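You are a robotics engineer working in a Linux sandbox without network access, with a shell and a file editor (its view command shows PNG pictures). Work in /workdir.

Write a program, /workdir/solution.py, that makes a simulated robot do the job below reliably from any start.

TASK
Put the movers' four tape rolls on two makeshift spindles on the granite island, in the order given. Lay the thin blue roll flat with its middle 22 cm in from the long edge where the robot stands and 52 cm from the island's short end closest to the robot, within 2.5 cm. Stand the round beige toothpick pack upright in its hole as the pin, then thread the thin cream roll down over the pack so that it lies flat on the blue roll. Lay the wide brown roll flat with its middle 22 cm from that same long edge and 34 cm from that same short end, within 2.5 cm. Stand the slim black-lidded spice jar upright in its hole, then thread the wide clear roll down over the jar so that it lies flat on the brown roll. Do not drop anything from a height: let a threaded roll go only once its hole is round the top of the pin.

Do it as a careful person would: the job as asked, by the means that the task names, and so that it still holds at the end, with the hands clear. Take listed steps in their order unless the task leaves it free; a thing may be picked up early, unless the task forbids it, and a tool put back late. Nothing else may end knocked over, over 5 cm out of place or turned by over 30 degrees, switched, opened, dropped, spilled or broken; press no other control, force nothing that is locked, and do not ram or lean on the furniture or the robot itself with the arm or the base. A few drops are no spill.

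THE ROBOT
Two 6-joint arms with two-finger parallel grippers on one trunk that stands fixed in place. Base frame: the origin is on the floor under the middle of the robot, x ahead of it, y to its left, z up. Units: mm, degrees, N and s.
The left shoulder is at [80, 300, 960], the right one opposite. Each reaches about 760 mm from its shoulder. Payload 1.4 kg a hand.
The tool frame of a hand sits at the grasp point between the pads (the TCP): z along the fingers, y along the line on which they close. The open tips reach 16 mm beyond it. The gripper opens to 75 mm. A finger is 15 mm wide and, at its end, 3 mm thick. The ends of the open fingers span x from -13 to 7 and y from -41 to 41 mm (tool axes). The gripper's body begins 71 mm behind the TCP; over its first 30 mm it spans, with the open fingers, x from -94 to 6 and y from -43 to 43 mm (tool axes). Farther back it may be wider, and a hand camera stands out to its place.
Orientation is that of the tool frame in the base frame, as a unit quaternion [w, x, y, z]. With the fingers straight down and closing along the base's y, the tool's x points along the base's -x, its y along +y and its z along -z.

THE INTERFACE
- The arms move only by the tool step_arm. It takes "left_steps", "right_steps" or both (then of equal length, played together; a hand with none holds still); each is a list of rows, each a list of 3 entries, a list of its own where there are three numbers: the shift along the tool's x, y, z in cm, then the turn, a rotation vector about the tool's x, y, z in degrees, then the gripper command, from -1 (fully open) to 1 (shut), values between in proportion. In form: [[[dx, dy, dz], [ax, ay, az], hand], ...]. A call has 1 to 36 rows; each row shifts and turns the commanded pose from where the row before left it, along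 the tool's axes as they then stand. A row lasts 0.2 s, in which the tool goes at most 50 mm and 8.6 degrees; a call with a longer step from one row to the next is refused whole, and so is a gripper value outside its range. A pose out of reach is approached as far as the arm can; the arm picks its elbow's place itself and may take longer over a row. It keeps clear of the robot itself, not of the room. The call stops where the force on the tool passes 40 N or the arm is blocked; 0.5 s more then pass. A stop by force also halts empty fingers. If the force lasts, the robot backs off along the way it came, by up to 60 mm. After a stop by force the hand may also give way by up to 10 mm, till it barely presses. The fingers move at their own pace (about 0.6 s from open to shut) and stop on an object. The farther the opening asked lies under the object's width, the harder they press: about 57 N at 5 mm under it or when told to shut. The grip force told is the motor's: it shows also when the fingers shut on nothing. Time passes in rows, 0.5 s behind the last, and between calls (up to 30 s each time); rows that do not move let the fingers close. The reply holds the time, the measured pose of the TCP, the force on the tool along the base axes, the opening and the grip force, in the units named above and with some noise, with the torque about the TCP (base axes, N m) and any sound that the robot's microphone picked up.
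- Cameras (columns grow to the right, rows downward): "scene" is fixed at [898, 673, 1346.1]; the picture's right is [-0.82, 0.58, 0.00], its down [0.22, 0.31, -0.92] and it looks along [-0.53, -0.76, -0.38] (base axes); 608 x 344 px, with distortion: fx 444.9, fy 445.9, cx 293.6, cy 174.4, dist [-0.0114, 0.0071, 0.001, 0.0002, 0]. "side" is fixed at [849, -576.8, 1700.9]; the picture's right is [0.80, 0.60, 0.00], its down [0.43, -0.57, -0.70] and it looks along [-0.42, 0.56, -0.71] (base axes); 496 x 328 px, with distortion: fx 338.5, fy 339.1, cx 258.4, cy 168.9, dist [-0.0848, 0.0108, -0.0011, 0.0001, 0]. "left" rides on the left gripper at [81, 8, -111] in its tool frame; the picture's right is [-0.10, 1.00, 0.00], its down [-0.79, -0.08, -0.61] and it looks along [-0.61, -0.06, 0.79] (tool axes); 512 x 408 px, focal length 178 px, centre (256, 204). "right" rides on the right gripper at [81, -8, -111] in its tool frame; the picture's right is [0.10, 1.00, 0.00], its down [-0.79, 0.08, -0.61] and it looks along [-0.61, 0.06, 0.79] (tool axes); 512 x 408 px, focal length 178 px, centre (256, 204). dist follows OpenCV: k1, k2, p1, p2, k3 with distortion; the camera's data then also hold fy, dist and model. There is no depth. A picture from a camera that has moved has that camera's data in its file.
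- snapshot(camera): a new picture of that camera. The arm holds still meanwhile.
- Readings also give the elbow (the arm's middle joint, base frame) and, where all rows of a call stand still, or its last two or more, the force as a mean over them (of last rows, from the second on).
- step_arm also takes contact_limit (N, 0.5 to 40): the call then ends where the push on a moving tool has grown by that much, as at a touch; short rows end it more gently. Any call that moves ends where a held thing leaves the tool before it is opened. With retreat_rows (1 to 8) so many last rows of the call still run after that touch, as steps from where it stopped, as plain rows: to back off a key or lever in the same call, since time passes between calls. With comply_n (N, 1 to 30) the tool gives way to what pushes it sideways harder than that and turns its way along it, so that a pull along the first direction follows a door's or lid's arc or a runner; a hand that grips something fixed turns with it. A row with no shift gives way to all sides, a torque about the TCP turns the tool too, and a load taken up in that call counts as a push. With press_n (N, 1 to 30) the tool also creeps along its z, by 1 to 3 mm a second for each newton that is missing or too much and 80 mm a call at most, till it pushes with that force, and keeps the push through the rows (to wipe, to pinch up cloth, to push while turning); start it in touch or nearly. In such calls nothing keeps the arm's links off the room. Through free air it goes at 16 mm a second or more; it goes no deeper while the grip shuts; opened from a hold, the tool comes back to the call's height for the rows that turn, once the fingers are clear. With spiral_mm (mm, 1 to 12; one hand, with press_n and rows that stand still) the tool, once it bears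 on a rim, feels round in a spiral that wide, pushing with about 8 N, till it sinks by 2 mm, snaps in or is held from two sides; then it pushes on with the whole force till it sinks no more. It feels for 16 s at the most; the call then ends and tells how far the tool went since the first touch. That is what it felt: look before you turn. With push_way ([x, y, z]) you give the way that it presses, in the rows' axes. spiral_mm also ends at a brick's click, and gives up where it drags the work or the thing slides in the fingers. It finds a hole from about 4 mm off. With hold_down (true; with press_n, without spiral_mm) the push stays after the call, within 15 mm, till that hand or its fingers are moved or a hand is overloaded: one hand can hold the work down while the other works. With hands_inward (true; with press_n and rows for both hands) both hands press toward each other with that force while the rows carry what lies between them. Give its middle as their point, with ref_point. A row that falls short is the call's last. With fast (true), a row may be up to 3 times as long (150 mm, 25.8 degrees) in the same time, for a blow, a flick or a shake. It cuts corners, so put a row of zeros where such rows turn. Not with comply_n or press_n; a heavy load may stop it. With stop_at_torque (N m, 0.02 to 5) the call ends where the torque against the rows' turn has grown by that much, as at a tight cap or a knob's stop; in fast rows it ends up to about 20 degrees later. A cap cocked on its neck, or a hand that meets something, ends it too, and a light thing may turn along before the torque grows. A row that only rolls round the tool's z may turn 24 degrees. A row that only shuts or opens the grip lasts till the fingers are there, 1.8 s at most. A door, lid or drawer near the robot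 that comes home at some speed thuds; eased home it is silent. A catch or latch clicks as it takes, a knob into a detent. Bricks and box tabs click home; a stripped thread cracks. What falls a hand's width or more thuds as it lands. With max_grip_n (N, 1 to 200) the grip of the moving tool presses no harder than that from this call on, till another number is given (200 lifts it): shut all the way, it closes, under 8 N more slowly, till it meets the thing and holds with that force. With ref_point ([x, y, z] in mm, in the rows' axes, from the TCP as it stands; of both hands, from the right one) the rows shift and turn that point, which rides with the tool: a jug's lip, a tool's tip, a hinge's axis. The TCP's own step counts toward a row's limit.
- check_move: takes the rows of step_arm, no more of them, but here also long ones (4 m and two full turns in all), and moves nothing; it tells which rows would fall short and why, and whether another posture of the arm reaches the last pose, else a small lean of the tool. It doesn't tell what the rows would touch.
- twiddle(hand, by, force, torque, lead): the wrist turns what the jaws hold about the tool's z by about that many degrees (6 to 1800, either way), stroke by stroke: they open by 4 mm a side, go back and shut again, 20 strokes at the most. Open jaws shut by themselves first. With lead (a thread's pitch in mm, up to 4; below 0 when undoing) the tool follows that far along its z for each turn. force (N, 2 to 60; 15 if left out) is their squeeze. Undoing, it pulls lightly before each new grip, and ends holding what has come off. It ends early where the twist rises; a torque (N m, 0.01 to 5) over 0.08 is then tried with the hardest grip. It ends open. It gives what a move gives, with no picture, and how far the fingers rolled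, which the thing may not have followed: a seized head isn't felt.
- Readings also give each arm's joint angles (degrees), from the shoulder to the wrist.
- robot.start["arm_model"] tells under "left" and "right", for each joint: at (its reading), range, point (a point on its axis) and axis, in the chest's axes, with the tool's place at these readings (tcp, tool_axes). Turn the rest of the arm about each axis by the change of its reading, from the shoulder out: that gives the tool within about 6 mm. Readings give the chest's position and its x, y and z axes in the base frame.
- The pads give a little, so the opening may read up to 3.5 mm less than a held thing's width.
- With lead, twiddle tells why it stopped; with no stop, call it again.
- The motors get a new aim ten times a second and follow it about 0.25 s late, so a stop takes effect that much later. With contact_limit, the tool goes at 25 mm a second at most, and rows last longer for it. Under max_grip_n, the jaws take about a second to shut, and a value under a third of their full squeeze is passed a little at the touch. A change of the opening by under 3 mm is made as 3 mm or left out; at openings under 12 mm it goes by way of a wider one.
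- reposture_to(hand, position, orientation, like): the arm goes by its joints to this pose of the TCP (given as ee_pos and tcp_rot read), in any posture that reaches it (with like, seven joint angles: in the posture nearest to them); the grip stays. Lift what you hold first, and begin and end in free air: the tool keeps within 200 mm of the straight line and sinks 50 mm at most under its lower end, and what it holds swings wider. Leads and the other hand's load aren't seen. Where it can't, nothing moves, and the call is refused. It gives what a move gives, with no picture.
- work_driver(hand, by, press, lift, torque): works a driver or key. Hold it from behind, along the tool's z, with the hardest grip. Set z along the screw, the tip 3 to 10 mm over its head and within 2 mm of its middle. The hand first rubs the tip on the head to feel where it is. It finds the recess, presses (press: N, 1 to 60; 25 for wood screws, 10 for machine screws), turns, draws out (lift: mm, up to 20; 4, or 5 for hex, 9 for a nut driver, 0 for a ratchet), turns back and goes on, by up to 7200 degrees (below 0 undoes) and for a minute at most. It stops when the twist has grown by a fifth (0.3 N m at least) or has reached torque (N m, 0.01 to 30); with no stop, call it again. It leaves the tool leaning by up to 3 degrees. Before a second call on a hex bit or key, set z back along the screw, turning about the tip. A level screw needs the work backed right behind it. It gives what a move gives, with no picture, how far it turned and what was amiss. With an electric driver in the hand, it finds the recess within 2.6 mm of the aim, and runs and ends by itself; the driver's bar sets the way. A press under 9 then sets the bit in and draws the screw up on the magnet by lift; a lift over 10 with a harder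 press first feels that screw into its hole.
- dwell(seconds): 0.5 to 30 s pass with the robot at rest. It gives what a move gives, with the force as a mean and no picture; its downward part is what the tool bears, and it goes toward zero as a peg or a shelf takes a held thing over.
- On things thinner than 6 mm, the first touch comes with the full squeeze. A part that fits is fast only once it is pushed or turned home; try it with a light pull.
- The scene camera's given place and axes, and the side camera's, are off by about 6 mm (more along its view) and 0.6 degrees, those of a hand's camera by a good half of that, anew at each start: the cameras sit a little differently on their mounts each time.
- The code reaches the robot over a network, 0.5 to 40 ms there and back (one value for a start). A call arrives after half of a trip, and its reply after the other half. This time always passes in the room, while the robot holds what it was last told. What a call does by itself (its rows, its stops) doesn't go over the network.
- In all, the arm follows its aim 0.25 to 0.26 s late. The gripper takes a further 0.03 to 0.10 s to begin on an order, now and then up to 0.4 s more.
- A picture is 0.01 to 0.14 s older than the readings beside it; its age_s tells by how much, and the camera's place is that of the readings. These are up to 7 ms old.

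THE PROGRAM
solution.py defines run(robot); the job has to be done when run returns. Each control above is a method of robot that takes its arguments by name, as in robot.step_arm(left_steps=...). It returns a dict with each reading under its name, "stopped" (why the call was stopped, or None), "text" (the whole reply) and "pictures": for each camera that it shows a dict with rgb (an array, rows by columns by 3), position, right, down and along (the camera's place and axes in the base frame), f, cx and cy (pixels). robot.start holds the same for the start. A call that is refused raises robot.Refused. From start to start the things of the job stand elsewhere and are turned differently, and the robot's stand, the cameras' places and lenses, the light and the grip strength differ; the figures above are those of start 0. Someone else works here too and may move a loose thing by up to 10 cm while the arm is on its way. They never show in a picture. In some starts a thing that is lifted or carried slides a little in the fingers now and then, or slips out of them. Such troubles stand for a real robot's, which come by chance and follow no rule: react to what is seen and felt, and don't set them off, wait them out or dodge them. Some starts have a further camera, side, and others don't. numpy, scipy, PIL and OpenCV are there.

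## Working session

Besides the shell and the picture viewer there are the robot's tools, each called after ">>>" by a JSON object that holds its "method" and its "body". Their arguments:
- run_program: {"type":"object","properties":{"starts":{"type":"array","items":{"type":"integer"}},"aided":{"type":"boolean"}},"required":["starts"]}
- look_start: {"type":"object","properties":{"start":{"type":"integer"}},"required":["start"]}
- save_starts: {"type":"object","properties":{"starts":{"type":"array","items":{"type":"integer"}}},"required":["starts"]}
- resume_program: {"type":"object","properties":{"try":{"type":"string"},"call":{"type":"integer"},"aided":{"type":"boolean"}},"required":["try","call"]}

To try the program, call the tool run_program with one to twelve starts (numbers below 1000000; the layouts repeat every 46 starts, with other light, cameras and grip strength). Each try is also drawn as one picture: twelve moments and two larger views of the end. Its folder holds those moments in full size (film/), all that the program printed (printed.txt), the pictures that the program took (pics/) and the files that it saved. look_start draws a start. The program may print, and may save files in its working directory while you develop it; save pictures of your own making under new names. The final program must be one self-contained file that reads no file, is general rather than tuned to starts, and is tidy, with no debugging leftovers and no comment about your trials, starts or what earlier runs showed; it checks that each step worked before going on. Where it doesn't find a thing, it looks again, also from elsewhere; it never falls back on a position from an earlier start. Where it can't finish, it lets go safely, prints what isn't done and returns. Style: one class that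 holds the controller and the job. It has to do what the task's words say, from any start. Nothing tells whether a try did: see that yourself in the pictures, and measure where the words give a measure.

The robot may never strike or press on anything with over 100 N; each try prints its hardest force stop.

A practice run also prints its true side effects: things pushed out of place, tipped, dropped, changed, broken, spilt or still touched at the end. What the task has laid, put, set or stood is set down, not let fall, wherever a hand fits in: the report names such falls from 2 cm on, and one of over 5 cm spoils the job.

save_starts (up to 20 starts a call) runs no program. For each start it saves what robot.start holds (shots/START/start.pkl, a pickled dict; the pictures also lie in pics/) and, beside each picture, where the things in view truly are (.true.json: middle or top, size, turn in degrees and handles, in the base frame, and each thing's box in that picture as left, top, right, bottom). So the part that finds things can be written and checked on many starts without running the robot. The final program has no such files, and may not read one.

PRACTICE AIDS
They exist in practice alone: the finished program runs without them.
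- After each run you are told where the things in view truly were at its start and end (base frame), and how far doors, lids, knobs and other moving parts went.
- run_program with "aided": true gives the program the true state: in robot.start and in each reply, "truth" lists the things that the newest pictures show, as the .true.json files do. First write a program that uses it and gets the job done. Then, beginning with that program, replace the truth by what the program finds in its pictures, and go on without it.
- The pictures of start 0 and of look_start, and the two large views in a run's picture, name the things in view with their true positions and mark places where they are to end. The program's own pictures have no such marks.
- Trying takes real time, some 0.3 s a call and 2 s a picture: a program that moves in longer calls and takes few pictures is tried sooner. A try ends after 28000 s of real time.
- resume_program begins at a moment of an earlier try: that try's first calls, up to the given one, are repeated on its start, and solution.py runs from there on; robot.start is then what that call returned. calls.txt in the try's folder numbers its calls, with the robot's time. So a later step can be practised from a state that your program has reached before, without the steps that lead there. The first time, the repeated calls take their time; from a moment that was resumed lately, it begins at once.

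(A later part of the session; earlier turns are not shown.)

View /workdir/view/m1.png

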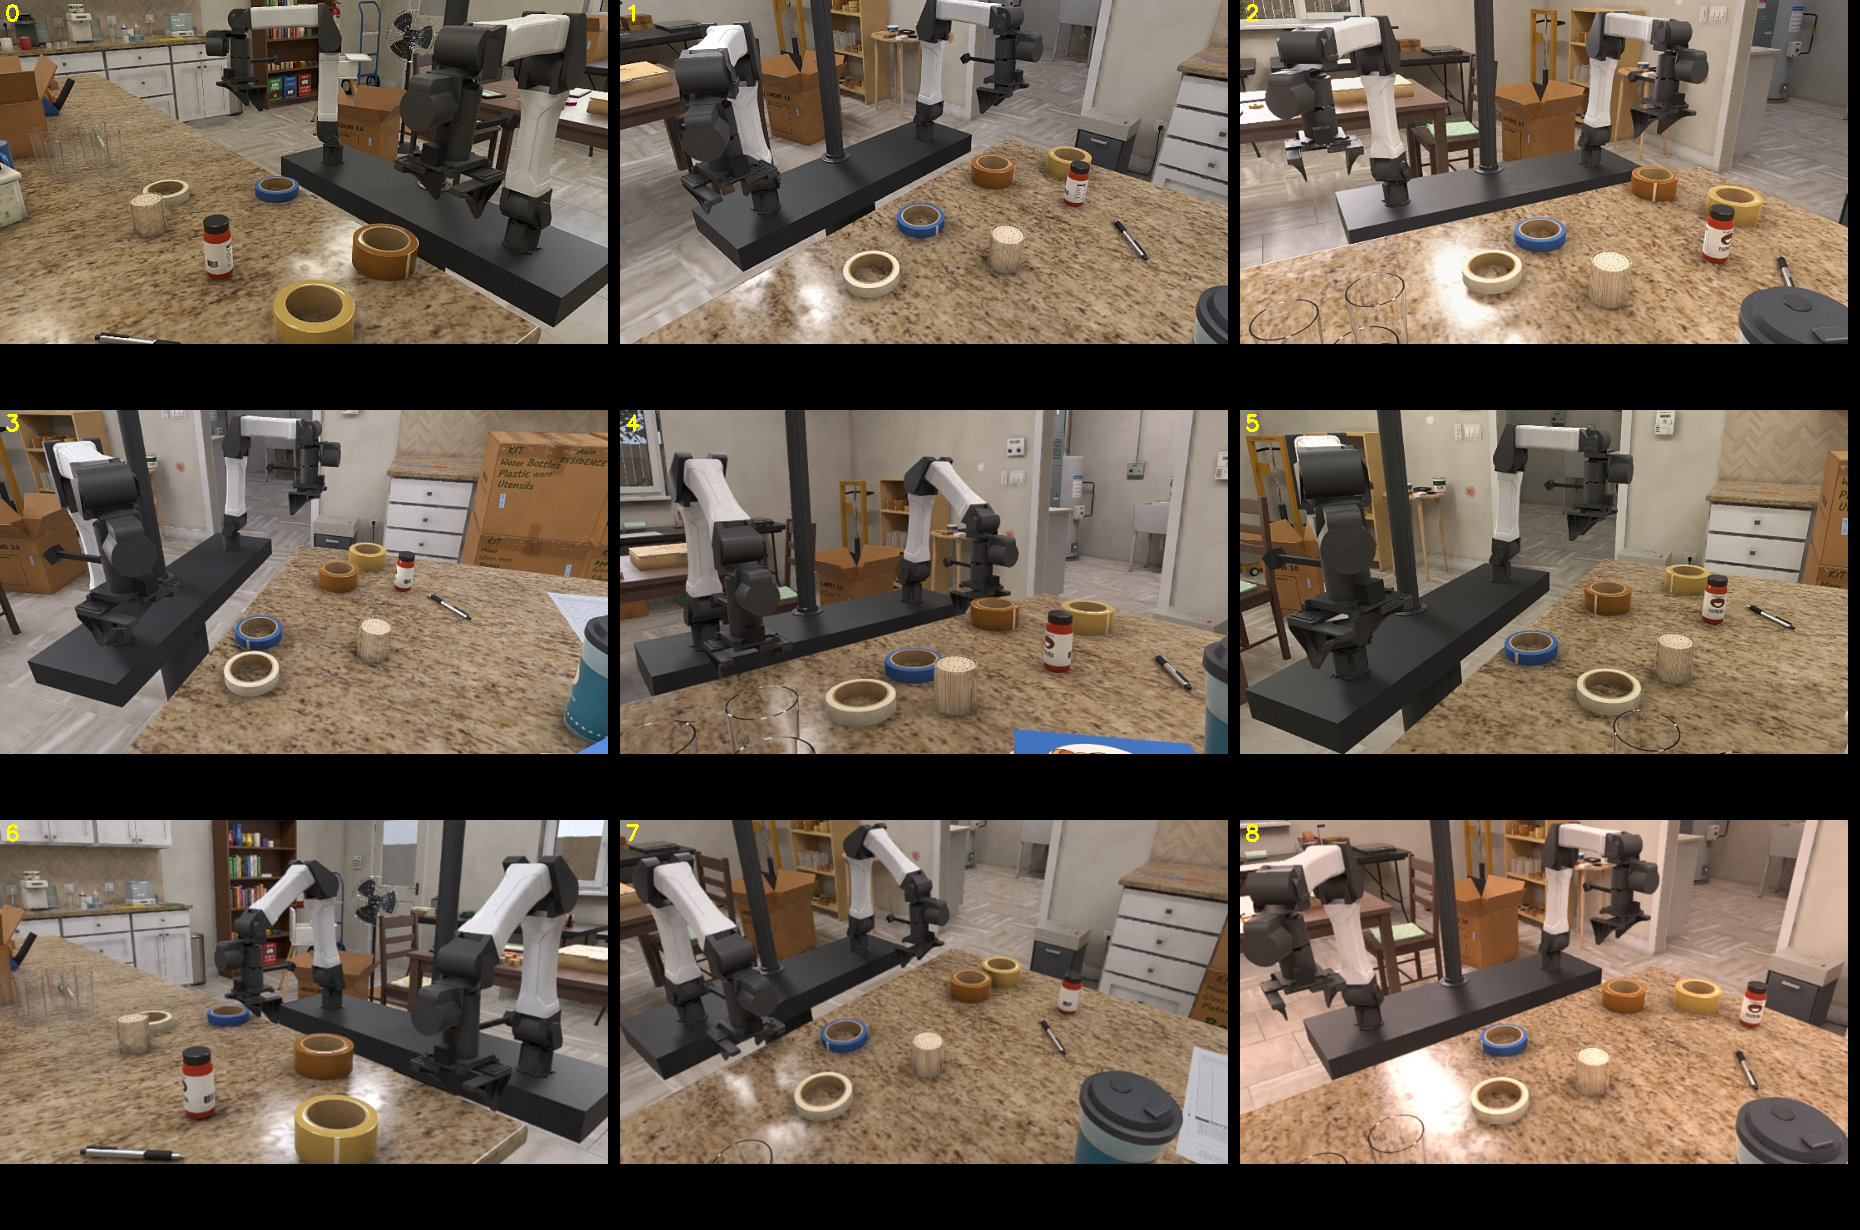

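View /workdir/view/m2.png

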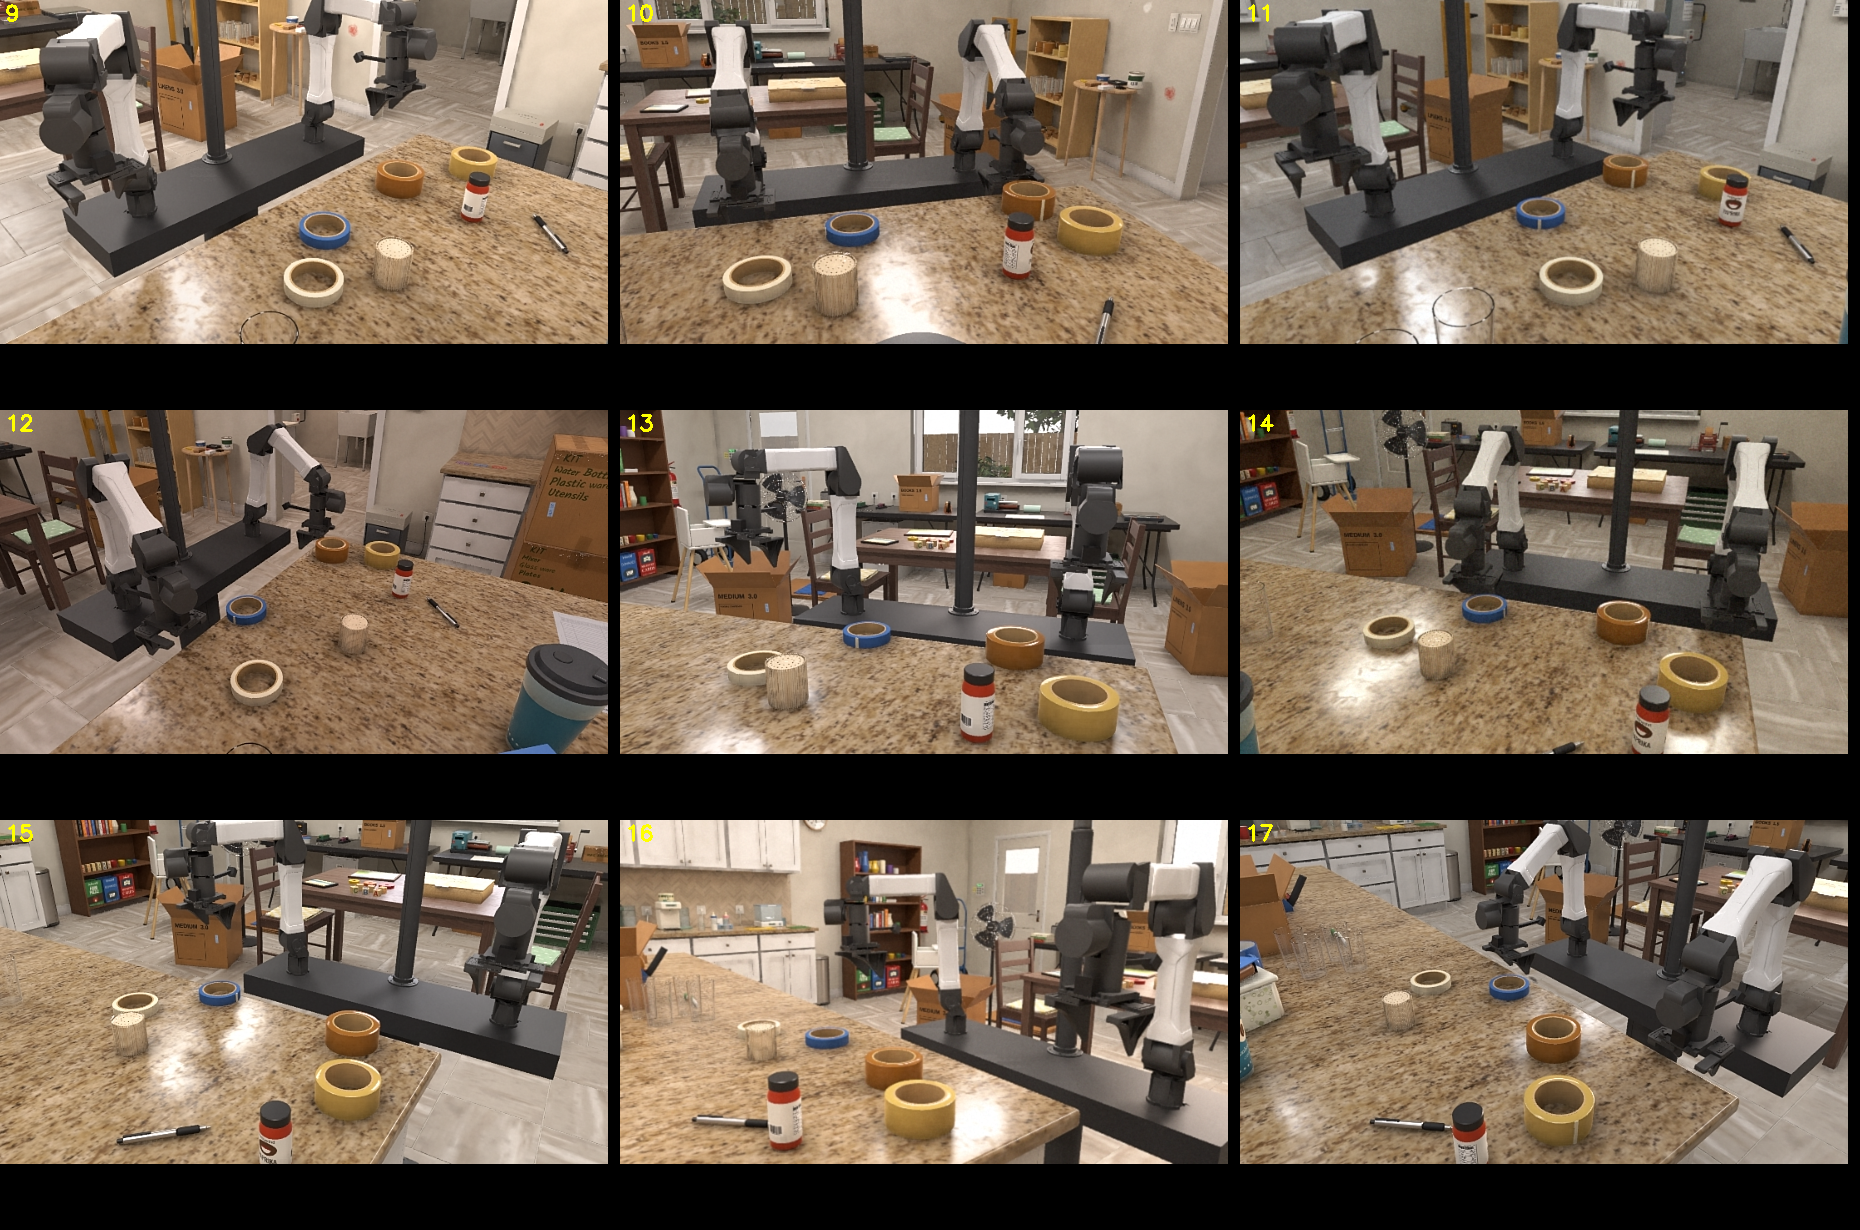

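>>> {"method": "look_start", "body": {"start": 4}}

```text
clock: 0.0
left_ee_pos: [305.1, 299.8, 884.1]
left_tcp_rot: [0.0, 0.004, 1.0, 0.002]
left_ft_force: [-0.1, -0.7, 0.3]
left_wrist_torque: [-0.02, 0.01, -0.02]
left_grip_width: 75.0
left_finger_force: 0.0
left_joint angles: [0.3, 7.9, 0.0, 118.4, 53.6, 90.2, -0.3]
left_elbow: [116.1, 300.0, 1220.9]
right_ee_pos: [306.0, -298.2, 884.4]
right_tcp_rot: [0.002, -0.005, 1.0, 0.003]
right_ft_force: [-0.6, 0.7, 0.0]
right_wrist_torque: [0.04, -0.02, 0.04]
right_grip_width: 75.0
right_finger_force: 0.1
right_joint angles: [0.3, 7.9, 0.0, 118.4, 53.5, 89.7, -0.3]
right_elbow: [116.0, -299.9, 1221.2]
chest position: [-0.1, -0.1, 960.1]
chest axes: [[1.0, 0.0, 0.0], [0.0, 1.0, 0.0], [0.0, 0.0, 1.0]]
pictures: runs/002_start4/pics/000_scene.png, runs/002_start4/pics/000_right.png, runs/002_start4/pics/000_left.png, runs/002_start4/pics/000_side.png
```

```bash
cd /workdir; python3 -c "
import cv2,numpy as np
ims=[cv2.imread(f'runs/002_start4/pics/000_{c}.png') for c in ['scene','side','left','right']]
o=np.zeros((820,1240,3),np.uint8)
for i,im in enumerate(ims):
    o[(i//2)*410:(i//2)*410+im.shape[0],(i%2)*620:(i%2)*620+im.shape[1]]=im
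cv2.imwrite('view/a.png',cv2.resize(o,None,fx=1.4,fy=1.4,interpolation=cv2.INTER_CUBIC))
"
```

```text
(no output)
```

View /workdir/view/a.png

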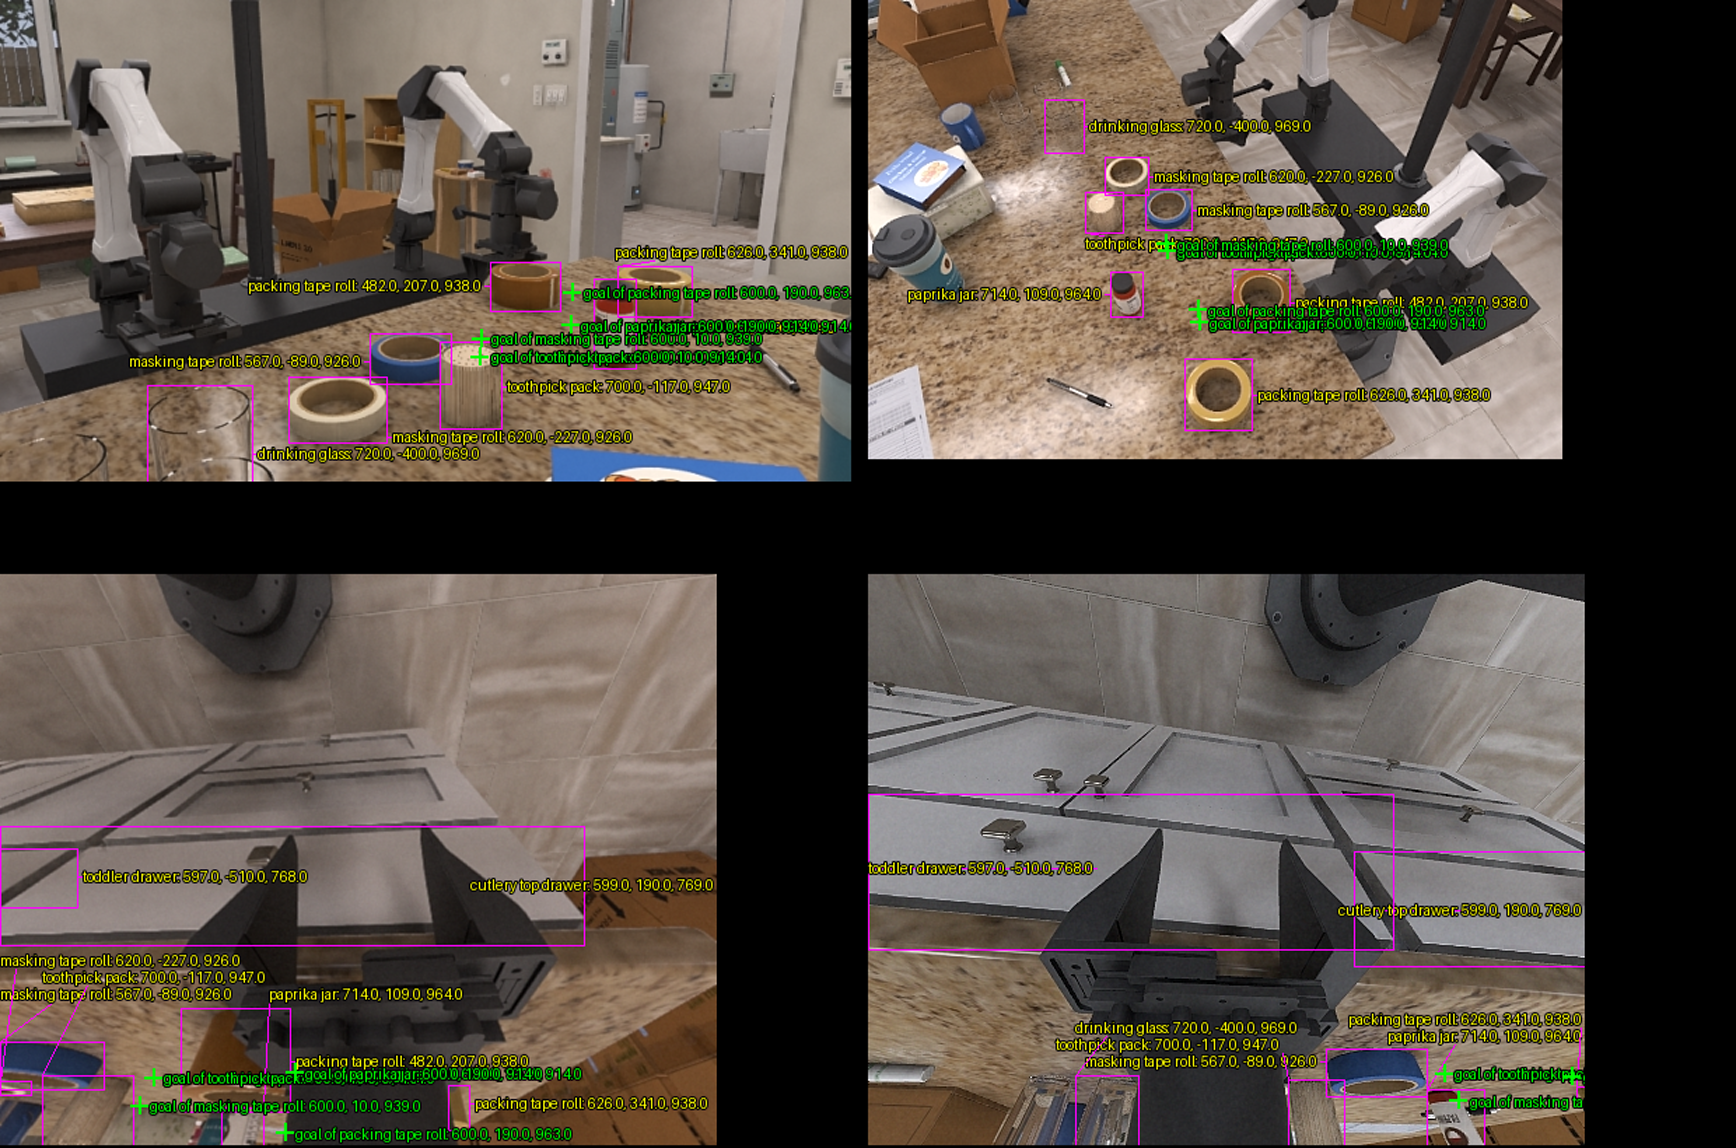

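>>> {"method": "save_starts", "body": {"starts": [20,21,22,23,24,25,26,27,28,29,30,31,32,33]}}

```text
shots/20: start.pkl, pics/000_scene.true.json, pics/000_right.true.json, pics/000_left.true.json, pics/000_side.true.json
shots/21: start.pkl, pics/000_scene.true.json, pics/000_right.true.json, pics/000_left.true.json, pics/000_side.true.json
shots/22: start.pkl, pics/000_scene.true.json, pics/000_right.true.json, pics/000_left.true.json, pics/000_side.true.json
shots/23: start.pkl, pics/000_scene.true.json, pics/000_right.true.json, pics/000_left.true.json, pics/000_side.true.json
shots/24: start.pkl, pics/000_scene.true.json, pics/000_right.true.json, pics/000_left.true.json, pics/000_side.true.json
shots/25: start.pkl, pics/000_scene.true.json, pics/000_right.true.json, pics/000_left.true.json, pics/000_side.true.json
shots/26: start.pkl, pics/000_scene.true.json, pics/000_right.true.json, pics/000_left.true.json, pics/000_side.true.json
shots/27: start.pkl, pics/000_scene.true.json, pics/000_right.true.json, pics/000_left.true.json, pics/000_side.true.json
shots/28: start.pkl, pics/000_scene.true.json, pics/000_right.true.json, pics/000_left.true.json, pics/000_side.true.json
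shots/29: start.pkl, pics/000_scene.true.json, pics/000_right.true.json, pics/000_left.true.json, pics/000_side.true.json
shots/30: start.pkl, pics/000_scene.true.json, pics/000_right.true.json, pics/000_left.true.json, pics/000_side.true.json
shots/31: start.pkl, pics/000_scene.true.json, pics/000_right.true.json, pics/000_left.true.json, pics/000_side.true.json
shots/32: start.pkl, pics/000_scene.true.json, pics/000_right.true.json, pics/000_left.true.json, pics/000_side.true.json
shots/33: start.pkl, pics/000_scene.true.json, pics/000_right.true.json, pics/000_left.true.json, pics/000_side.true.json
```

```bash
cd /workdir; cat > dev/summ.py <<'E'
import json,glob,pickle,sys,os,numpy as np
def layout(s):
    th={}
    for f in glob.glob(f'/workdir/shots/{s}/pics/*.true.json'):
        for t in json.load(open(f))['things']:
            th[(t['name'],tuple(t.get('centre',t.get('top'))))]=t
    g=lambda n:sorted([k[1] for k in th if k[0]==n],key=lambda c:c[1])
    m=g('masking tape roll'); p=g('packing tape roll'); c=g('near corner of the island')[0]
    o=dict(cream=m[0],blue=m[1],brown=p[0],clear=p[1],pack=g('toothpick pack')[0],jar=g('paprika jar')[0])
    o={k:np.array(v[:2]) for k,v in o.items()}
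    o['corner']=np.array([c[0]-160,c[1]+430])
    o['g1']=o['corner']+[220,-520]; o['g2']=o['corner']+[220,-340]
    return o
if __name__=='__main__':
  for s in sorted(int(x) for x in os.listdir('shots')):
    d=pickle.load(open(f'shots/{s}/start.pkl','rb')); o=layout(s)
    r=lambda k,sg:int(np.hypot(o[k][0]-60,o[k][1]-300*sg))
    print(s,len(d['pictures']),o['corner'].astype(int),' '.join(f"{k}{tuple(int(v) for v in o[k])}:{r(k,1)}/{r(k,-1)}" for k in ['g1','blue','pack','cream','g2','brown','jar','clear']).replace(', ',','))
E
python3 dev/summ.py
```

```text
0 4 [330 480] g1(550,-40):596/554 blue(392,-105):523/385 pack(685,-110):747/653 cream(606,-233):763/550 g2(550,140):515/658 brown(398,236):344/633 jar(640,101):613/705 clear(597,298):537/803
1 4 [330 380] g1(550,-140):658/515 blue(450,-153):597/416 pack(650,-140):736/611 cream(497,-336):771/438 g2(550,40):554/596 brown(449,118):429/571 jar(652,149):610/743 clear(570,290):510/779
2 4 [330 480] g1(550,-40):596/554 blue(487,-117):596/464 pack(698,-110):758/665 cream(561,-250):743/503 g2(550,140):515/658 brown(415,234):361/641 jar(695,130):657/766 clear(588,301):528/799
3 4 [330 280] g1(550,-240):729/493 blue(409,-261):660/351 pack(650,-244):802/592 cream(448,-385):787/397 g2(550,-60):608/545 brown(516,31):529/563 jar(685,56):670/719 clear(570,186):522/704
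4 4 [380 530] g1(600,10):612/622 blue(567,-89):639/549 pack(700,-117):763/665 cream(620,-227):768/564 g2(600,190):551/729 brown(482,207):432/659 jar(714,109):681/771 clear(626,341):567/855
5 4 [330 480] g1(550,-40):596/554 blue(394,-169):575/358 pack(650,-139):735/611 cream(570,-249):749/512 g2(550,140):515/658 brown(457,105):442/567 jar(687,125):650/757 clear(604,306):544/814
6 4 [380 430] g1(600,-90):666/579 blue(455,-253):679/397 pack(700,-217):822/645 cream(620,-327):840/560 g2(600,90):579/666 brown(473,95):461/571 jar(726,96):696/774 clear(632,286):572/818
7 4 [380 430] g1(600,-90):666/579 blue(502,-157):635/464 pack(700,-116):763/665 cream(614,-304):819/554 g2(600,90):579/666 brown(598,192):548/729 jar(829,267):769/955 clear(620,314):560/831
8 4 [330 480] g1(550,-40):596/554 blue(430,-129):566/407 pack(650,-81):702/629 cream(591,-245):760/533 g2(550,140):515/658 brown(456,210):406/645 jar(703,364):646/924 clear(570,349):512/825
9 4 [330 480] g1(550,-40):596/554 blue(482,-131):603/454 pack(650,-149):741/609 cream(570,-259):756/511 g2(550,140):515/658 brown(477,138):447/604 jar(659,136):621/740 clear(561,335):502/808
10 4 [380 480] g1(600,-40):638/599 blue(492,-97):586/477 pack(700,-152):783/656 cream(620,-262):793/561 g2(600,140):563/696 brown(481,273):421/711 jar(695,136):655/770 clear(632,314):572/839
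11 4 [330 480] g1(550,-40):596/554 blue(410,-102):533/402 pack(696,-110):756/663 cream(616,-220):761/561 g2(550,140):515/658 brown(392,190):349/591 jar(673,178):625/777 clear(587,304):527/801
12 4 [380 330] g1(600,-190):729/551 blue(425,-220):635/373 pack(700,-195):809/648 cream(588,-403):879/537 g2(600,-10):622/612 brown(469,183):425/632 jar(731,68):709/765 clear(620,235):563/774
13 4 [330 430] g1(550,-90):626/533 blue(373,-118):522/362 pack(650,-131):730/613 cream(584,-235):748/528 g2(550,90):533/626 brown(373,188):332/579 jar(653,168):607/755 clear(570,299):510/786
14 4 [380 330] g1(600,-190):729/551 blue(467,-214):655/415 pack(700,-202):813/647 cream(624,-354):863/566 g2(600,-10):622/612 brown(453,89):446/552 jar(781,175):731/863 clear(620,228):564/769
15 4 [380 230] g1(600,-290):799/540 blue(424,-304):705/364 pack(700,-299):876/640 cream(582,-420):889/535 g2(600,-110):678/572 brown(447,59):455/527 jar(808,113):771/854 clear(620,131):584/706
16 4 [330 280] g1(550,-240):729/493 blue(493,-284):727/433 pack(650,-281):828/590 cream(593,-446):916/552 g2(550,-60):608/545 brown(503,-8):539/530 jar(758,85):730/797 clear(570,149):531/679
17 4 [380 430] g1(600,-90):666/579 blue(461,-135):591/433 pack(736,-160):817/690 cream(601,-283):795/541 g2(600,90):579/666 brown(535,116):509/631 jar(811,259):752/936 clear(659,269):599/826
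18 4 [380 380] g1(600,-140):696/563 blue(519,-146):639/484 pack(735,-210):846/680 cream(655,-320):859/595 g2(600,40):599/638 brown(484,174):442/635 jar(714,41):703/737 clear(643,248):585/800
19 4 [330 380] g1(550,-140):658/515 blue(371,-126):527/356 pack(650,-162):749/605 cream(595,-353):844/537 g2(550,40):554/596 brown(418,161):384/583 jar(677,256):618/830 clear(570,268):511/763
20 4 [380 530] g1(600,10):612/622 blue(441,-70):531/445 pack(700,-89):748/673 cream(577,-173):700/532 g2(600,190):551/729 brown(455,178):413/620 jar(742,152):697/818 clear(517,334):458/781
21 4 [330 580] g1(550,60):545/608 blue(450,-141):588/421 pack(650,-71):696/632 cream(570,-181):701/523 g2(550,240):493/729 brown(436,190):391/617 jar(670,328):610/875 clear(589,457):551/923
22 4 [380 480] g1(600,-40):638/599 blue(523,-32):569/534 pack(700,-78):743/677 cream(635,-213):770/581 g2(600,140):563/696 brown(451,217):399/648 jar(684,258):625/837 clear(620,352):562/859
23 4 [330 180] g1(550,-340):806/491 blue(456,-428):828/416 pack(679,-410):941/628 cream(591,-536):990/581 g2(550,-160):672/509 brown(400,10):446/460 jar(762,23):754/772 clear(607,59):597/654
24 4 [380 380] g1(600,-140):696/563 blue(514,-197):673/465 pack(730,-210):842/676 cream(650,-320):855/590 g2(600,40):599/638 brown(430,95):422/541 jar(745,44):731/766 clear(651,247):593/805
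25 4 [330 480] g1(550,-40):596/554 blue(447,-126):575/424 pack(691,-110):752/658 cream(611,-220):757/556 g2(550,140):515/658 brown(374,257):316/639 jar(660,201):608/781 clear(610,332):550/837
26 4 [330 480] g1(550,-40):596/554 blue(471,-140):602/441 pack(706,-110):765/673 cream(626,-220):768/571 g2(550,140):515/658 brown(471,141):440/602 jar(668,206):615/791 clear(545,291):485/764
27 4 [380 480] g1(600,-40):638/599 blue(487,-96):582/473 pack(700,-60):734/683 cream(608,-256):780/549 g2(600,140):563/696 brown(474,244):417/683 jar(730,257):671/871 clear(620,370):564/873
28 4 [330 430] g1(550,-90):626/533 blue(508,-171):650/466 pack(650,-193):768/599 cream(535,-309):772/475 g2(550,90):533/626 brown(437,174):397/605 jar(654,109):623/721 clear(597,238):540/760
29 4 [330 480] g1(550,-40):596/554 blue(387,-132):541/367 pack(650,-160):748/606 cream(542,-241):724/485 g2(550,140):515/658 brown(412,160):378/579 jar(671,181):622/777 clear(536,324):476/784
30 4 [330 380] g1(550,-140):658/515 blue(490,-246):694/433 pack(709,-210):825/655 cream(629,-320):841/569 g2(550,40):554/596 brown(457,48):470/527 jar(752,226):695/869 clear(566,191):517/705
31 4 [330 380] g1(550,-140):658/515 blue(445,-153):594/412 pack(650,-149):741/609 cream(589,-333):824/530 g2(550,40):554/596 brown(425,154):393/582 jar(551,164):509/675 clear(570,281):510/773
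32 4 [330 480] g1(550,-40):596/554 blue(471,-52):541/480 pack(689,-110):750/657 cream(543,-226):714/488 g2(550,140):515/658 brown(459,297):399/718 jar(658,151):616/749 clear(605,334):546/836
33 4 [380 480] g1(600,-40):638/599 blue(505,-97):596/489 pack(737,-110):791/703 cream(657,-220):791/602 g2(600,140):563/696 brown(540,168):497/670 jar(732,76):708/770 clear(621,352):563/860
```

```bash
cd /workdir; cat > dev/kin.py <<'E'
import numpy as np, pickle, time
from scipy.spatial.transform import Rotation as Rot
def quat_R(q): return Rot.from_quat([q[1],q[2],q[3],q[0]]).as_matrix()
def tool_R(heading,tilt):
    return Rot.from_euler('ZY',[heading,180-tilt],degrees=True).as_matrix()
class Dev:
    def __init__(s,robot):
        s.r=robot; s.last=robot.start; s.log=[]
        s.cmd={h:(np.array(s.last[h+'_ee_pos']),quat_R(s.last[h+'_tcp_rot'])) for h in ('left','right')}
        s.grip={'left':-1,'right':-1}
        s.keep('start',robot.start)
    def keep(s,tag,rep):
        d={k:v for k,v in rep.items() if k!='pictures'}
        d['pictures']={c:dict(p) for c,p in rep.get('pictures',{}).items()}
        d['tag']=tag; d['cmd']=dict(s.cmd); s.log.append(d)
    def save(s):
        pickle.dump(s.log,open('log.pkl','wb'))
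    def rows(s,h,p,R,step=40,turn=7.5):
        p0,R0=s.cmd[h]; rv=Rot.from_matrix(R0.T@R).as_rotvec()
        n=max(1,int(np.ceil(max(np.linalg.norm(p-p0)/step,np.degrees(np.linalg.norm(rv))/turn))))
        rows=[]
        for i in range(n):
            Ri=R0@Rot.from_rotvec(rv*i/n).as_matrix()
            rows.append([(Ri.T@(p-p0)/n/10).tolist(),np.degrees(rv/n).tolist(),s.grip[h]])
        return rows
    def move(s,h,p,R,grip=None,tag='move',step=40,**kw):
        p=np.array(p,float)
        if grip is not None: s.grip[h]=grip
        rows=s.rows(h,p,R,step)
        for i in range(0,len(rows),36):
            t=time.time(); s.last=s.r.step_arm(**{h+'_steps':rows[i:i+36]},**kw)
        s.cmd[h]=(p,R); s.keep(tag,s.last)
        e=np.array(s.last[h+'_ee_pos'])-p; a=Rot.from_matrix(quat_R(s.last[h+'_tcp_rot'])@R.T).as_rotvec(degrees=True)
        print(tag,h,p.round(),'err',e.round(1),a.round(1),'F',s.last[h+'_ft_force'],'q',s.last[h+'_joint angles'],'w',s.last[h+'_grip_width'],s.last['stopped'],'t',s.last['clock'],list(s.last.get('pictures',{})),round(time.time()-t,1))
        return s.last
    def snap(s,c,tag='snap'):
        r=s.r.snapshot(camera=c); s.keep(tag,r); return r
E
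cat > solution.py <<'E'
import sys; sys.path.insert(0,'/workdir/dev')
from kin import *
def run(robot):
    d=Dev(robot)
    print([a for a in dir(robot) if not a.startswith('_')])
    for h in ('left','right'):
        p,R=d.cmd[h]; r=d.move(h,[p[0],p[1],1120],R)
    print(r['text']); print(list(r))
    r=d.snap('right'); print(r['text']); print(list(r), list(r['pictures']))
    T={t['name']+str(i):t for i,t in enumerate(robot.start['truth'])} if isinstance(robot.start['truth'],list) else None
    print(robot.start['truth'])
    for h,sg,pts in (('right',-1,[(392,-105,10),(392,-105,35),(550,-40,35),(606,-233,35),(640,-130,55)]),('left',1,[(398,236,10),(398,236,35),(550,140,35),(597,298,35),(610,110,55)])):
        for x,y,t in pts:
            hd=np.degrees(np.arctan2(y-300*sg,x-60))
            d.move(h,[x,y,1100 if t>50 else 1050],tool_R(hd,t)); d.snap(h)
        d.snap('scene')
        d.move(h,[400,300*sg,1150],tool_R(0,20)); d.snap(h)
    print(robot.check_move(left_steps=[[[0,0,60],[0,0,0],-1]])['text'])
    d.save()
E
```

```text
(no output)
```

>>> {"method": "run_program", "body": {"starts": [0], "aided": true}}

```text
start 0: the program ran to its end; ended at 22 s after 30 calls; force stops 0; side effects: none; picture: runs/004_start0/film.png
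truly, at the start (base frame, mm): masking tape roll middle [392.0, -105.0, 926.0], turned -57.0 degrees; near corner of the island top [490.0, 50.0, 914.0], turned -90.0 degrees; toothpick pack middle [685.0, -110.0, 947.0], turned -90.0 degrees; masking tape roll middle [606.0, -233.0, 926.0], turned 87.0 degrees; packing tape roll middle [398.0, 236.0, 938.0], turned 177.0 degrees; paprika jar middle [640.0, 101.0, 964.0], turned -4.0 degrees; packing tape roll middle [597.0, 298.0, 938.0], turned -87.0 degrees; cutlery top drawer middle [549.0, 140.0, 769.0], slid to 0.0 (shut 0.0, open 430.0); toddler drawer middle [547.0, -560.0, 768.0], slid to 0.0 (shut 0.0, open 430.0); drinking glass middle [670.0, -450.0, 969.0], turned -90.0 degrees
truly, at the end (base frame, mm): masking tape roll middle [392.0, -105.0, 926.0], turned -57.0 degrees; near corner of the island top [490.0, 50.0, 914.0], turned -90.0 degrees; toothpick pack middle [685.0, -110.0, 947.0], turned -90.0 degrees; masking tape roll middle [606.0, -233.0, 926.0], turned 87.0 degrees; packing tape roll middle [536.0, 169.0, 938.0], turned 167.0 degrees; paprika jar middle [640.0, 101.0, 964.0], turned -4.0 degrees; packing tape roll middle [622.0, 382.0, 938.0], turned -92.0 degrees; drinking glass middle [670.0, -450.0, 969.0], turned -90.0 degrees; cutlery top drawer middle [549.0, 140.0, 769.0], slid to 0.0 (shut 0.0, open 430.0); drinking glass middle [680.0, -550.0, 969.0], turned -90.0 degrees; toddler drawer middle [547.0, -560.0, 768.0], slid to 0.0 (shut 0.0, open 430.0); drinking glass middle [770.0, -480.0, 969.0], turned -90.0 degrees; ballpoint pen middle [796.0, 190.0, 921.0], turned -44.0 degrees
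truly, parts that move: cutlery top drawer slides from 0 (shut) to 430 (open) mm: 0 at the start, 0 to 0 on the way, 0 at the end; toddler drawer slides from 0 (shut) to 430 (open) mm: 0 at the start, 0 to 0 on the way, 0 at the end; wipes tub lid turns from 0 (shut) to 110 (open) degrees: -0 at the start, -0 to -0 on the way, -0 at the end; cutlery second drawer slides from 0 (shut) to 430 (open) mm: 0 at the start, 0 to 0 on the way, 0 at the end
shut_open': [0.0, 430.0]}, {'name': 'toddler drawer', 'centre': [547.0, -560.0, 768.0], 'handles': [[325.0, -560.0, 788.0]], 'moves': 'slides', 'axis': [-1.0, 0.0, 0.0], 'now': 0.0, 'shut_open': [0.0, 430.0]}, {'name': 'drinking glass', 'centre': [670.0, -450.0, 969.0], 'size': [70.0, 68.0, 110.0], 'yaw': -90.0, 'tilt': 0, 'foot_top_z': [914.0, 1024.0]}]
move right [ 392. -105. 1050.] err [ -0.7  -1.  -83.2] [ 0.3 -0.2  0.3] F [3.5, 1.0, 1.5] q [30.3, 25.3, 0.0, 75.6, 68.9, 89.8, -0.4] w 75.2 None t 4.2 [] 3.7
move right [ 392. -105. 1050.] err [  0.8   0.  -87.2] [-0.1  0.3 -0. ] F [6.0, 2.7, 3.0] q [30.3, 3.5, 0.0, 109.0, 32.9, 89.9, 0.0] w 75.2 None t 5.5 [] 2.0
move right [ 550.  -40. 1050.] err [ -1.4  -0.7 -81.7] [ 0.  -0.5  0.1] F [-9.7, -4.3, -3.6] q [28.0, 43.0, 0.0, 52.4, 49.2, 90.2, -0.1] w 75.2 None t 7.4 [] 2.8
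move right [ 606. -233. 1050.] err [  0.8  -0.5 -77.2] [-0.2 -1.1  0. ] F [-8.3, -1.1, -2.9] q [7.1, 41.6, 0.0, 53.9, 48.4, 90.3, -0.2] w 75.2 None t 9.1 [] 2.8
move right [ 640. -130. 1100.] err [  0.   -1.8 -93.7] [-0.4  1.1 -0.2] F [-4.2, -1.1, -3.9] q [16.2, 38.5, 0.0, 61.4, 26.3, 90.2, 0.0] w 75.2 None t 10.2 [] 1.8
move right [ 400. -300. 1150.] err [  2.1   0.8 -86.7] [-0.3 -0.3 -0.2] F [1.5, 1.1, 0.1] q [0.3, 9.1, 0.0, 75.3, 75.3, 90.4, 0.3] w 75.2 None t 12.4 [] 3.3
move left [ 398.  236. 1050.] err [-10.3   9.7 -71.6] [0.8 0.  0.9] F [-1.6, 1.2, 5.1] q [9.8, 13.7, 0.0, 88.6, 67.8, 90.8, -0.2] w 75.2 None t 13.7 [] 2.4
move left [ 398.  236. 1050.] err [  7.5   5.3 -73.5] [ 1.  -2.3  0.9] F [2.2, -0.3, 5.7] q [10.4, -6.6, 0.0, 116.7, 32.7, 91.3, -0.4] w 75.2 None t 15.1 [] 2.9
move left [ 550.  140. 1050.] err [  1.9   7.7 -73.2] [ 0.4 -2.1  0.9] F [-9.9, 3.9, -2.3] q [17.6, 30.4, 0.0, 71.7, 41.0, 91.1, -0.3] w 75.2 None t 16.6 [] 3.5
move left [ 597.  298. 1050.] err [  0.5  -7.6 -81.2] [-1.6 -0.6 -0.8] F [-11.0, -1.2, -2.0] q [0.5, 37.9, 0.0, 61.0, 45.5, 88.3, 0.4] w 75.2 None t 18.1 [] 4.0
move left [ 610.  110. 1100.] err [  1.7   2.  -90. ] [-0.1  0.7  0.1] F [8.5, -2.5, 2.2] q [18.7, 32.2, 0.0, 71.1, 22.3, 89.6, 0.2] w 75.2 None t 19.7 [] 3.5
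move left [ 400.  300. 1150.] err [  4.3   0.4 -91.5] [-0.3  0.7  0.2] F [5.2, -0.9, 1.8] q [-0.2, 10.2, 0.0, 75.0, 75.4, 89.8, 0.1] w 75.2 None t 21.8 [] 4.5
left hand would fall short: row 1 (row 1: the arm is stretched; short by 23.0 mm and 0.0 degrees; no clear posture reaches the last pose from here; it does with the tool turned by [0.0, -30.0, 0.0] degrees about the base axes)
```

```bash
cd /workdir; ls -R runs/004_start0 | head -60; cut -c1-400 runs/004_start0/printed.txt | head -60; cat runs/004_start0/calls.txt | cut -c1-300 | head -8
```

```text
runs/004_start0:
calls.txt
film
film.png
log.pkl
pics
printed.txt
solution.py

runs/004_start0/film:
00_0s.png
01_0s.png
02_6s.png
03_6s.png
04_10s.png
05_10s.png
06_17s.png
07_17s.png
08_20s.png
09_20s.png
10_22s.png
11_22s.png

runs/004_start0/pics:
000_left.json
000_left.png
000_right.json
000_right.png
000_scene.json
000_scene.png
000_side.json
000_side.png
003_right.json
003_right.png
005_right.json
005_right.png
008_right.json
008_right.png
010_right.json
010_right.png
012_right.json
012_right.png
014_right.json
014_right.png
015_scene.json
015_scene.png
017_right.json
017_right.png
019_left.json
019_left.png
021_left.json
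021_left.png
024_left.json
024_left.png
026_left.json
026_left.png
028_left.json
028_left.png
029_scene.json
029_scene.png
['Refused', 'start']
move left [ 305.  301. 1120.] err [ -0.1   0.  -87.3] [0. 0. 0.] F [0.5, 0.2, -0.1] q [0.0, 4.9, 0.0, 87.5, 87.7, 90.4, -0.3] w 75.2 None t 0.8 [] 1.1
move right [ 238. -461. 1120.] err [ -0.1   0.2 -86.3] [0. 0. 0.] F [-0.7, 0.4, -1.8] q [-36.1, 1.5, 0.0, 90.8, 87.7, 89.8, -35.8] w 75.2 None t 1.5 [] 1.0
clock: 1.5
left_ee_pos: [305.4, 301.2, 1032.7]
left_tcp_rot: [-0.001, 0.003, 1.0, 0.004]
left_ft_force: [0.1, 0.5, -0.4]
left_wrist_torque: [0.0, 0.01, 0.0]
left_grip_width: 75.2
left_finger_force: 0.1
left_joint angles: [0.0, 4.9, 0.0, 87.5, 87.7, 90.4, -0.3]
left_elbow: [102.1, 300.1, 1223.2]
right_ee_pos: [237.6, -460.8, 1033.7]
right_tcp_rot: [0.001, 0.004, 1.0, 0.002]
right_ft_force: [-0.7, 0.4, -1.8]
right_wrist_torque: [0.0, 0.0, -0.03]
right_grip_width: 75.2
right_finger_force: 0.1
right_joint angles: [-36.1, 1.5, 0.0, 90.8, 87.7, 89.8, -35.8]
right_elbow: [81.9, -316.0, 1223.9]
right hand out of reach, approached as far as the arm can: row 1 (row 1: joint 4 at its end (1 is at the shoulder); short by 27.0 mm and 0.0 degrees)
right joints allow a turn about the tool's z of: [140.0, -60.0]
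chest position: [0.2, -0.1, 959.8]
chest axes: [[1.0, 0.0, 0.0], [0.0, 1.0, 0.0], [0.0, 0.0, 1.0]]
['stopped', 'text', 'clock', 'left_ee_pos', 'left_tcp_rot', 'left_ft_force', 'left_wrist_torque', 'left_grip_width', 'left_finger_force', 'left_joint angles', 'left_elbow', 'right_ee_pos', 'right_tcp_rot', 'right_ft_force', 'right_wrist_torque', 'right_grip_width', 'right_finger_force', 'right_joint angles', 'right_elbow', 'right hand out of reach, approached as far as the arm can', "right joints 
taken
['stopped', 'text', 'taken', 'truth', 'pictures'] ['right']
[{'name': 'masking tape roll', 'centre': [392.0, -105.0, 926.0], 'size': [100.0, 100.0, 24.0], 'yaw': -57.0, 'tilt': 0, 'foot_top_z': [914.0, 938.0]}, {'name': 'near corner of the island', 'top': [490.0, 50.0, 914.0], 'size': [600.0, 220.0], 'yaw': -90.0}, {'name': 'toothpick pack', 'centre': [685.0, -110.0, 947.0], 'size': [60.0, 60.0, 66.0], 'yaw': -90.0, 'tilt': 0, 'foot_top_z': [914.0, 980.0]}
move right [ 392. -105. 1050.] err [ -0.7  -1.  -83.2] [ 0.3 -0.2  0.3] F [3.5, 1.0, 1.5] q [30.3, 25.3, 0.0, 75.6, 68.9, 89.8, -0.4] w 75.2 None t 4.2 [] 3.7
move right [ 392. -105. 1050.] err [  0.8   0.  -87.2] [-0.1  0.3 -0. ] F [6.0, 2.7, 3.0] q [30.3, 3.5, 0.0, 109.0, 32.9, 89.9, 0.0] w 75.2 None t 5.5 [] 2.0
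move right [ 550.  -40. 1050.] err [ -1.4  -0.7 -81.7] [ 0.  -0.5  0.1] F [-9.7, -4.3, -3.6] q [28.0, 43.0, 0.0, 52.4, 49.2, 90.2, -0.1] w 75.2 None t 7.4 [] 2.8
move right [ 606. -233. 1050.] err [  0.8  -0.5 -77.2] [-0.2 -1.1  0. ] F [-8.3, -1.1, -2.9] q [7.1, 41.6, 0.0, 53.9, 48.4, 90.3, -0.2] w 75.2 None t 9.1 [] 2.8
move right [ 640. -130. 1100.] err [  0.   -1.8 -93.7] [-0.4  1.1 -0.2] F [-4.2, -1.1, -3.9] q [16.2, 38.5, 0.0, 61.4, 26.3, 90.2, 0.0] w 75.2 None t 10.2 [] 1.8
move right [ 400. -300. 1150.] err [  2.1   0.8 -86.7] [-0.3 -0.3 -0.2] F [1.5, 1.1, 0.1] q [0.3, 9.1, 0.0, 75.3, 75.3, 90.4, 0.3] w 75.2 None t 12.4 [] 3.3
move left [ 398.  236. 1050.] err [-10.3   9.7 -71.6] [0.8 0.  0.9] F [-1.6, 1.2, 5.1] q [9.8, 13.7, 0.0, 88.6, 67.8, 90.8, -0.2] w 75.2 None t 13.7 [] 2.4
move left [ 398.  236. 1050.] err [  7.5   5.3 -73.5] [ 1.  -2.3  0.9] F [2.2, -0.3, 5.7] q [10.4, -6.6, 0.0, 116.7, 32.7, 91.3, -0.4] w 75.2 None t 15.1 [] 2.9
move left [ 550.  140. 1050.] err [  1.9   7.7 -73.2] [ 0.4 -2.1  0.9] F [-9.9, 3.9, -2.3] q [17.6, 30.4, 0.0, 71.7, 41.0, 91.1, -0.3] w 75.2 None t 16.6 [] 3.5
move left [ 597.  298. 1050.] err [  0.5  -7.6 -81.2] [-1.6 -0.6 -0.8] F [-11.0, -1.2, -2.0] q [0.5, 37.9, 0.0, 61.0, 45.5, 88.3, 0.4] w 75.2 None t 18.1 [] 4.0
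move left [ 610.  110. 1100.] err [  1.7   2.  -90. ] [-0.1  0.7  0.1] F [8.5, -2.5, 2.2] q [18.7, 32.2, 0.0, 71.1, 22.3, 89.6, 0.2] w 75.2 None t 19.7 [] 3.5
move left [ 400.  300. 1150.] err [  4.3   0.4 -91.5] [-0.3  0.7  0.2] F [5.2, -0.9, 1.8] q [-0.2, 10.2, 0.0, 75.0, 75.4, 89.8, 0.1] w 75.2 None t 21.8 [] 4.5
left hand would fall short: row 1 (row 1: the arm is stretched; short by 23.0 mm and 0.0 degrees; no clear posture reaches the last pose from here; it does with the tool turned by [0.0, -30.0, 0.0] degrees about the base axes)
1 0.8 s step_arm
2 1.5 s step_arm
3 1.5 s snapshot
4 4.2 s step_arm
5 4.2 s snapshot
6 5.5 s step_arm
7 5.5 s snapshot
8 7.4 s step_arm
```

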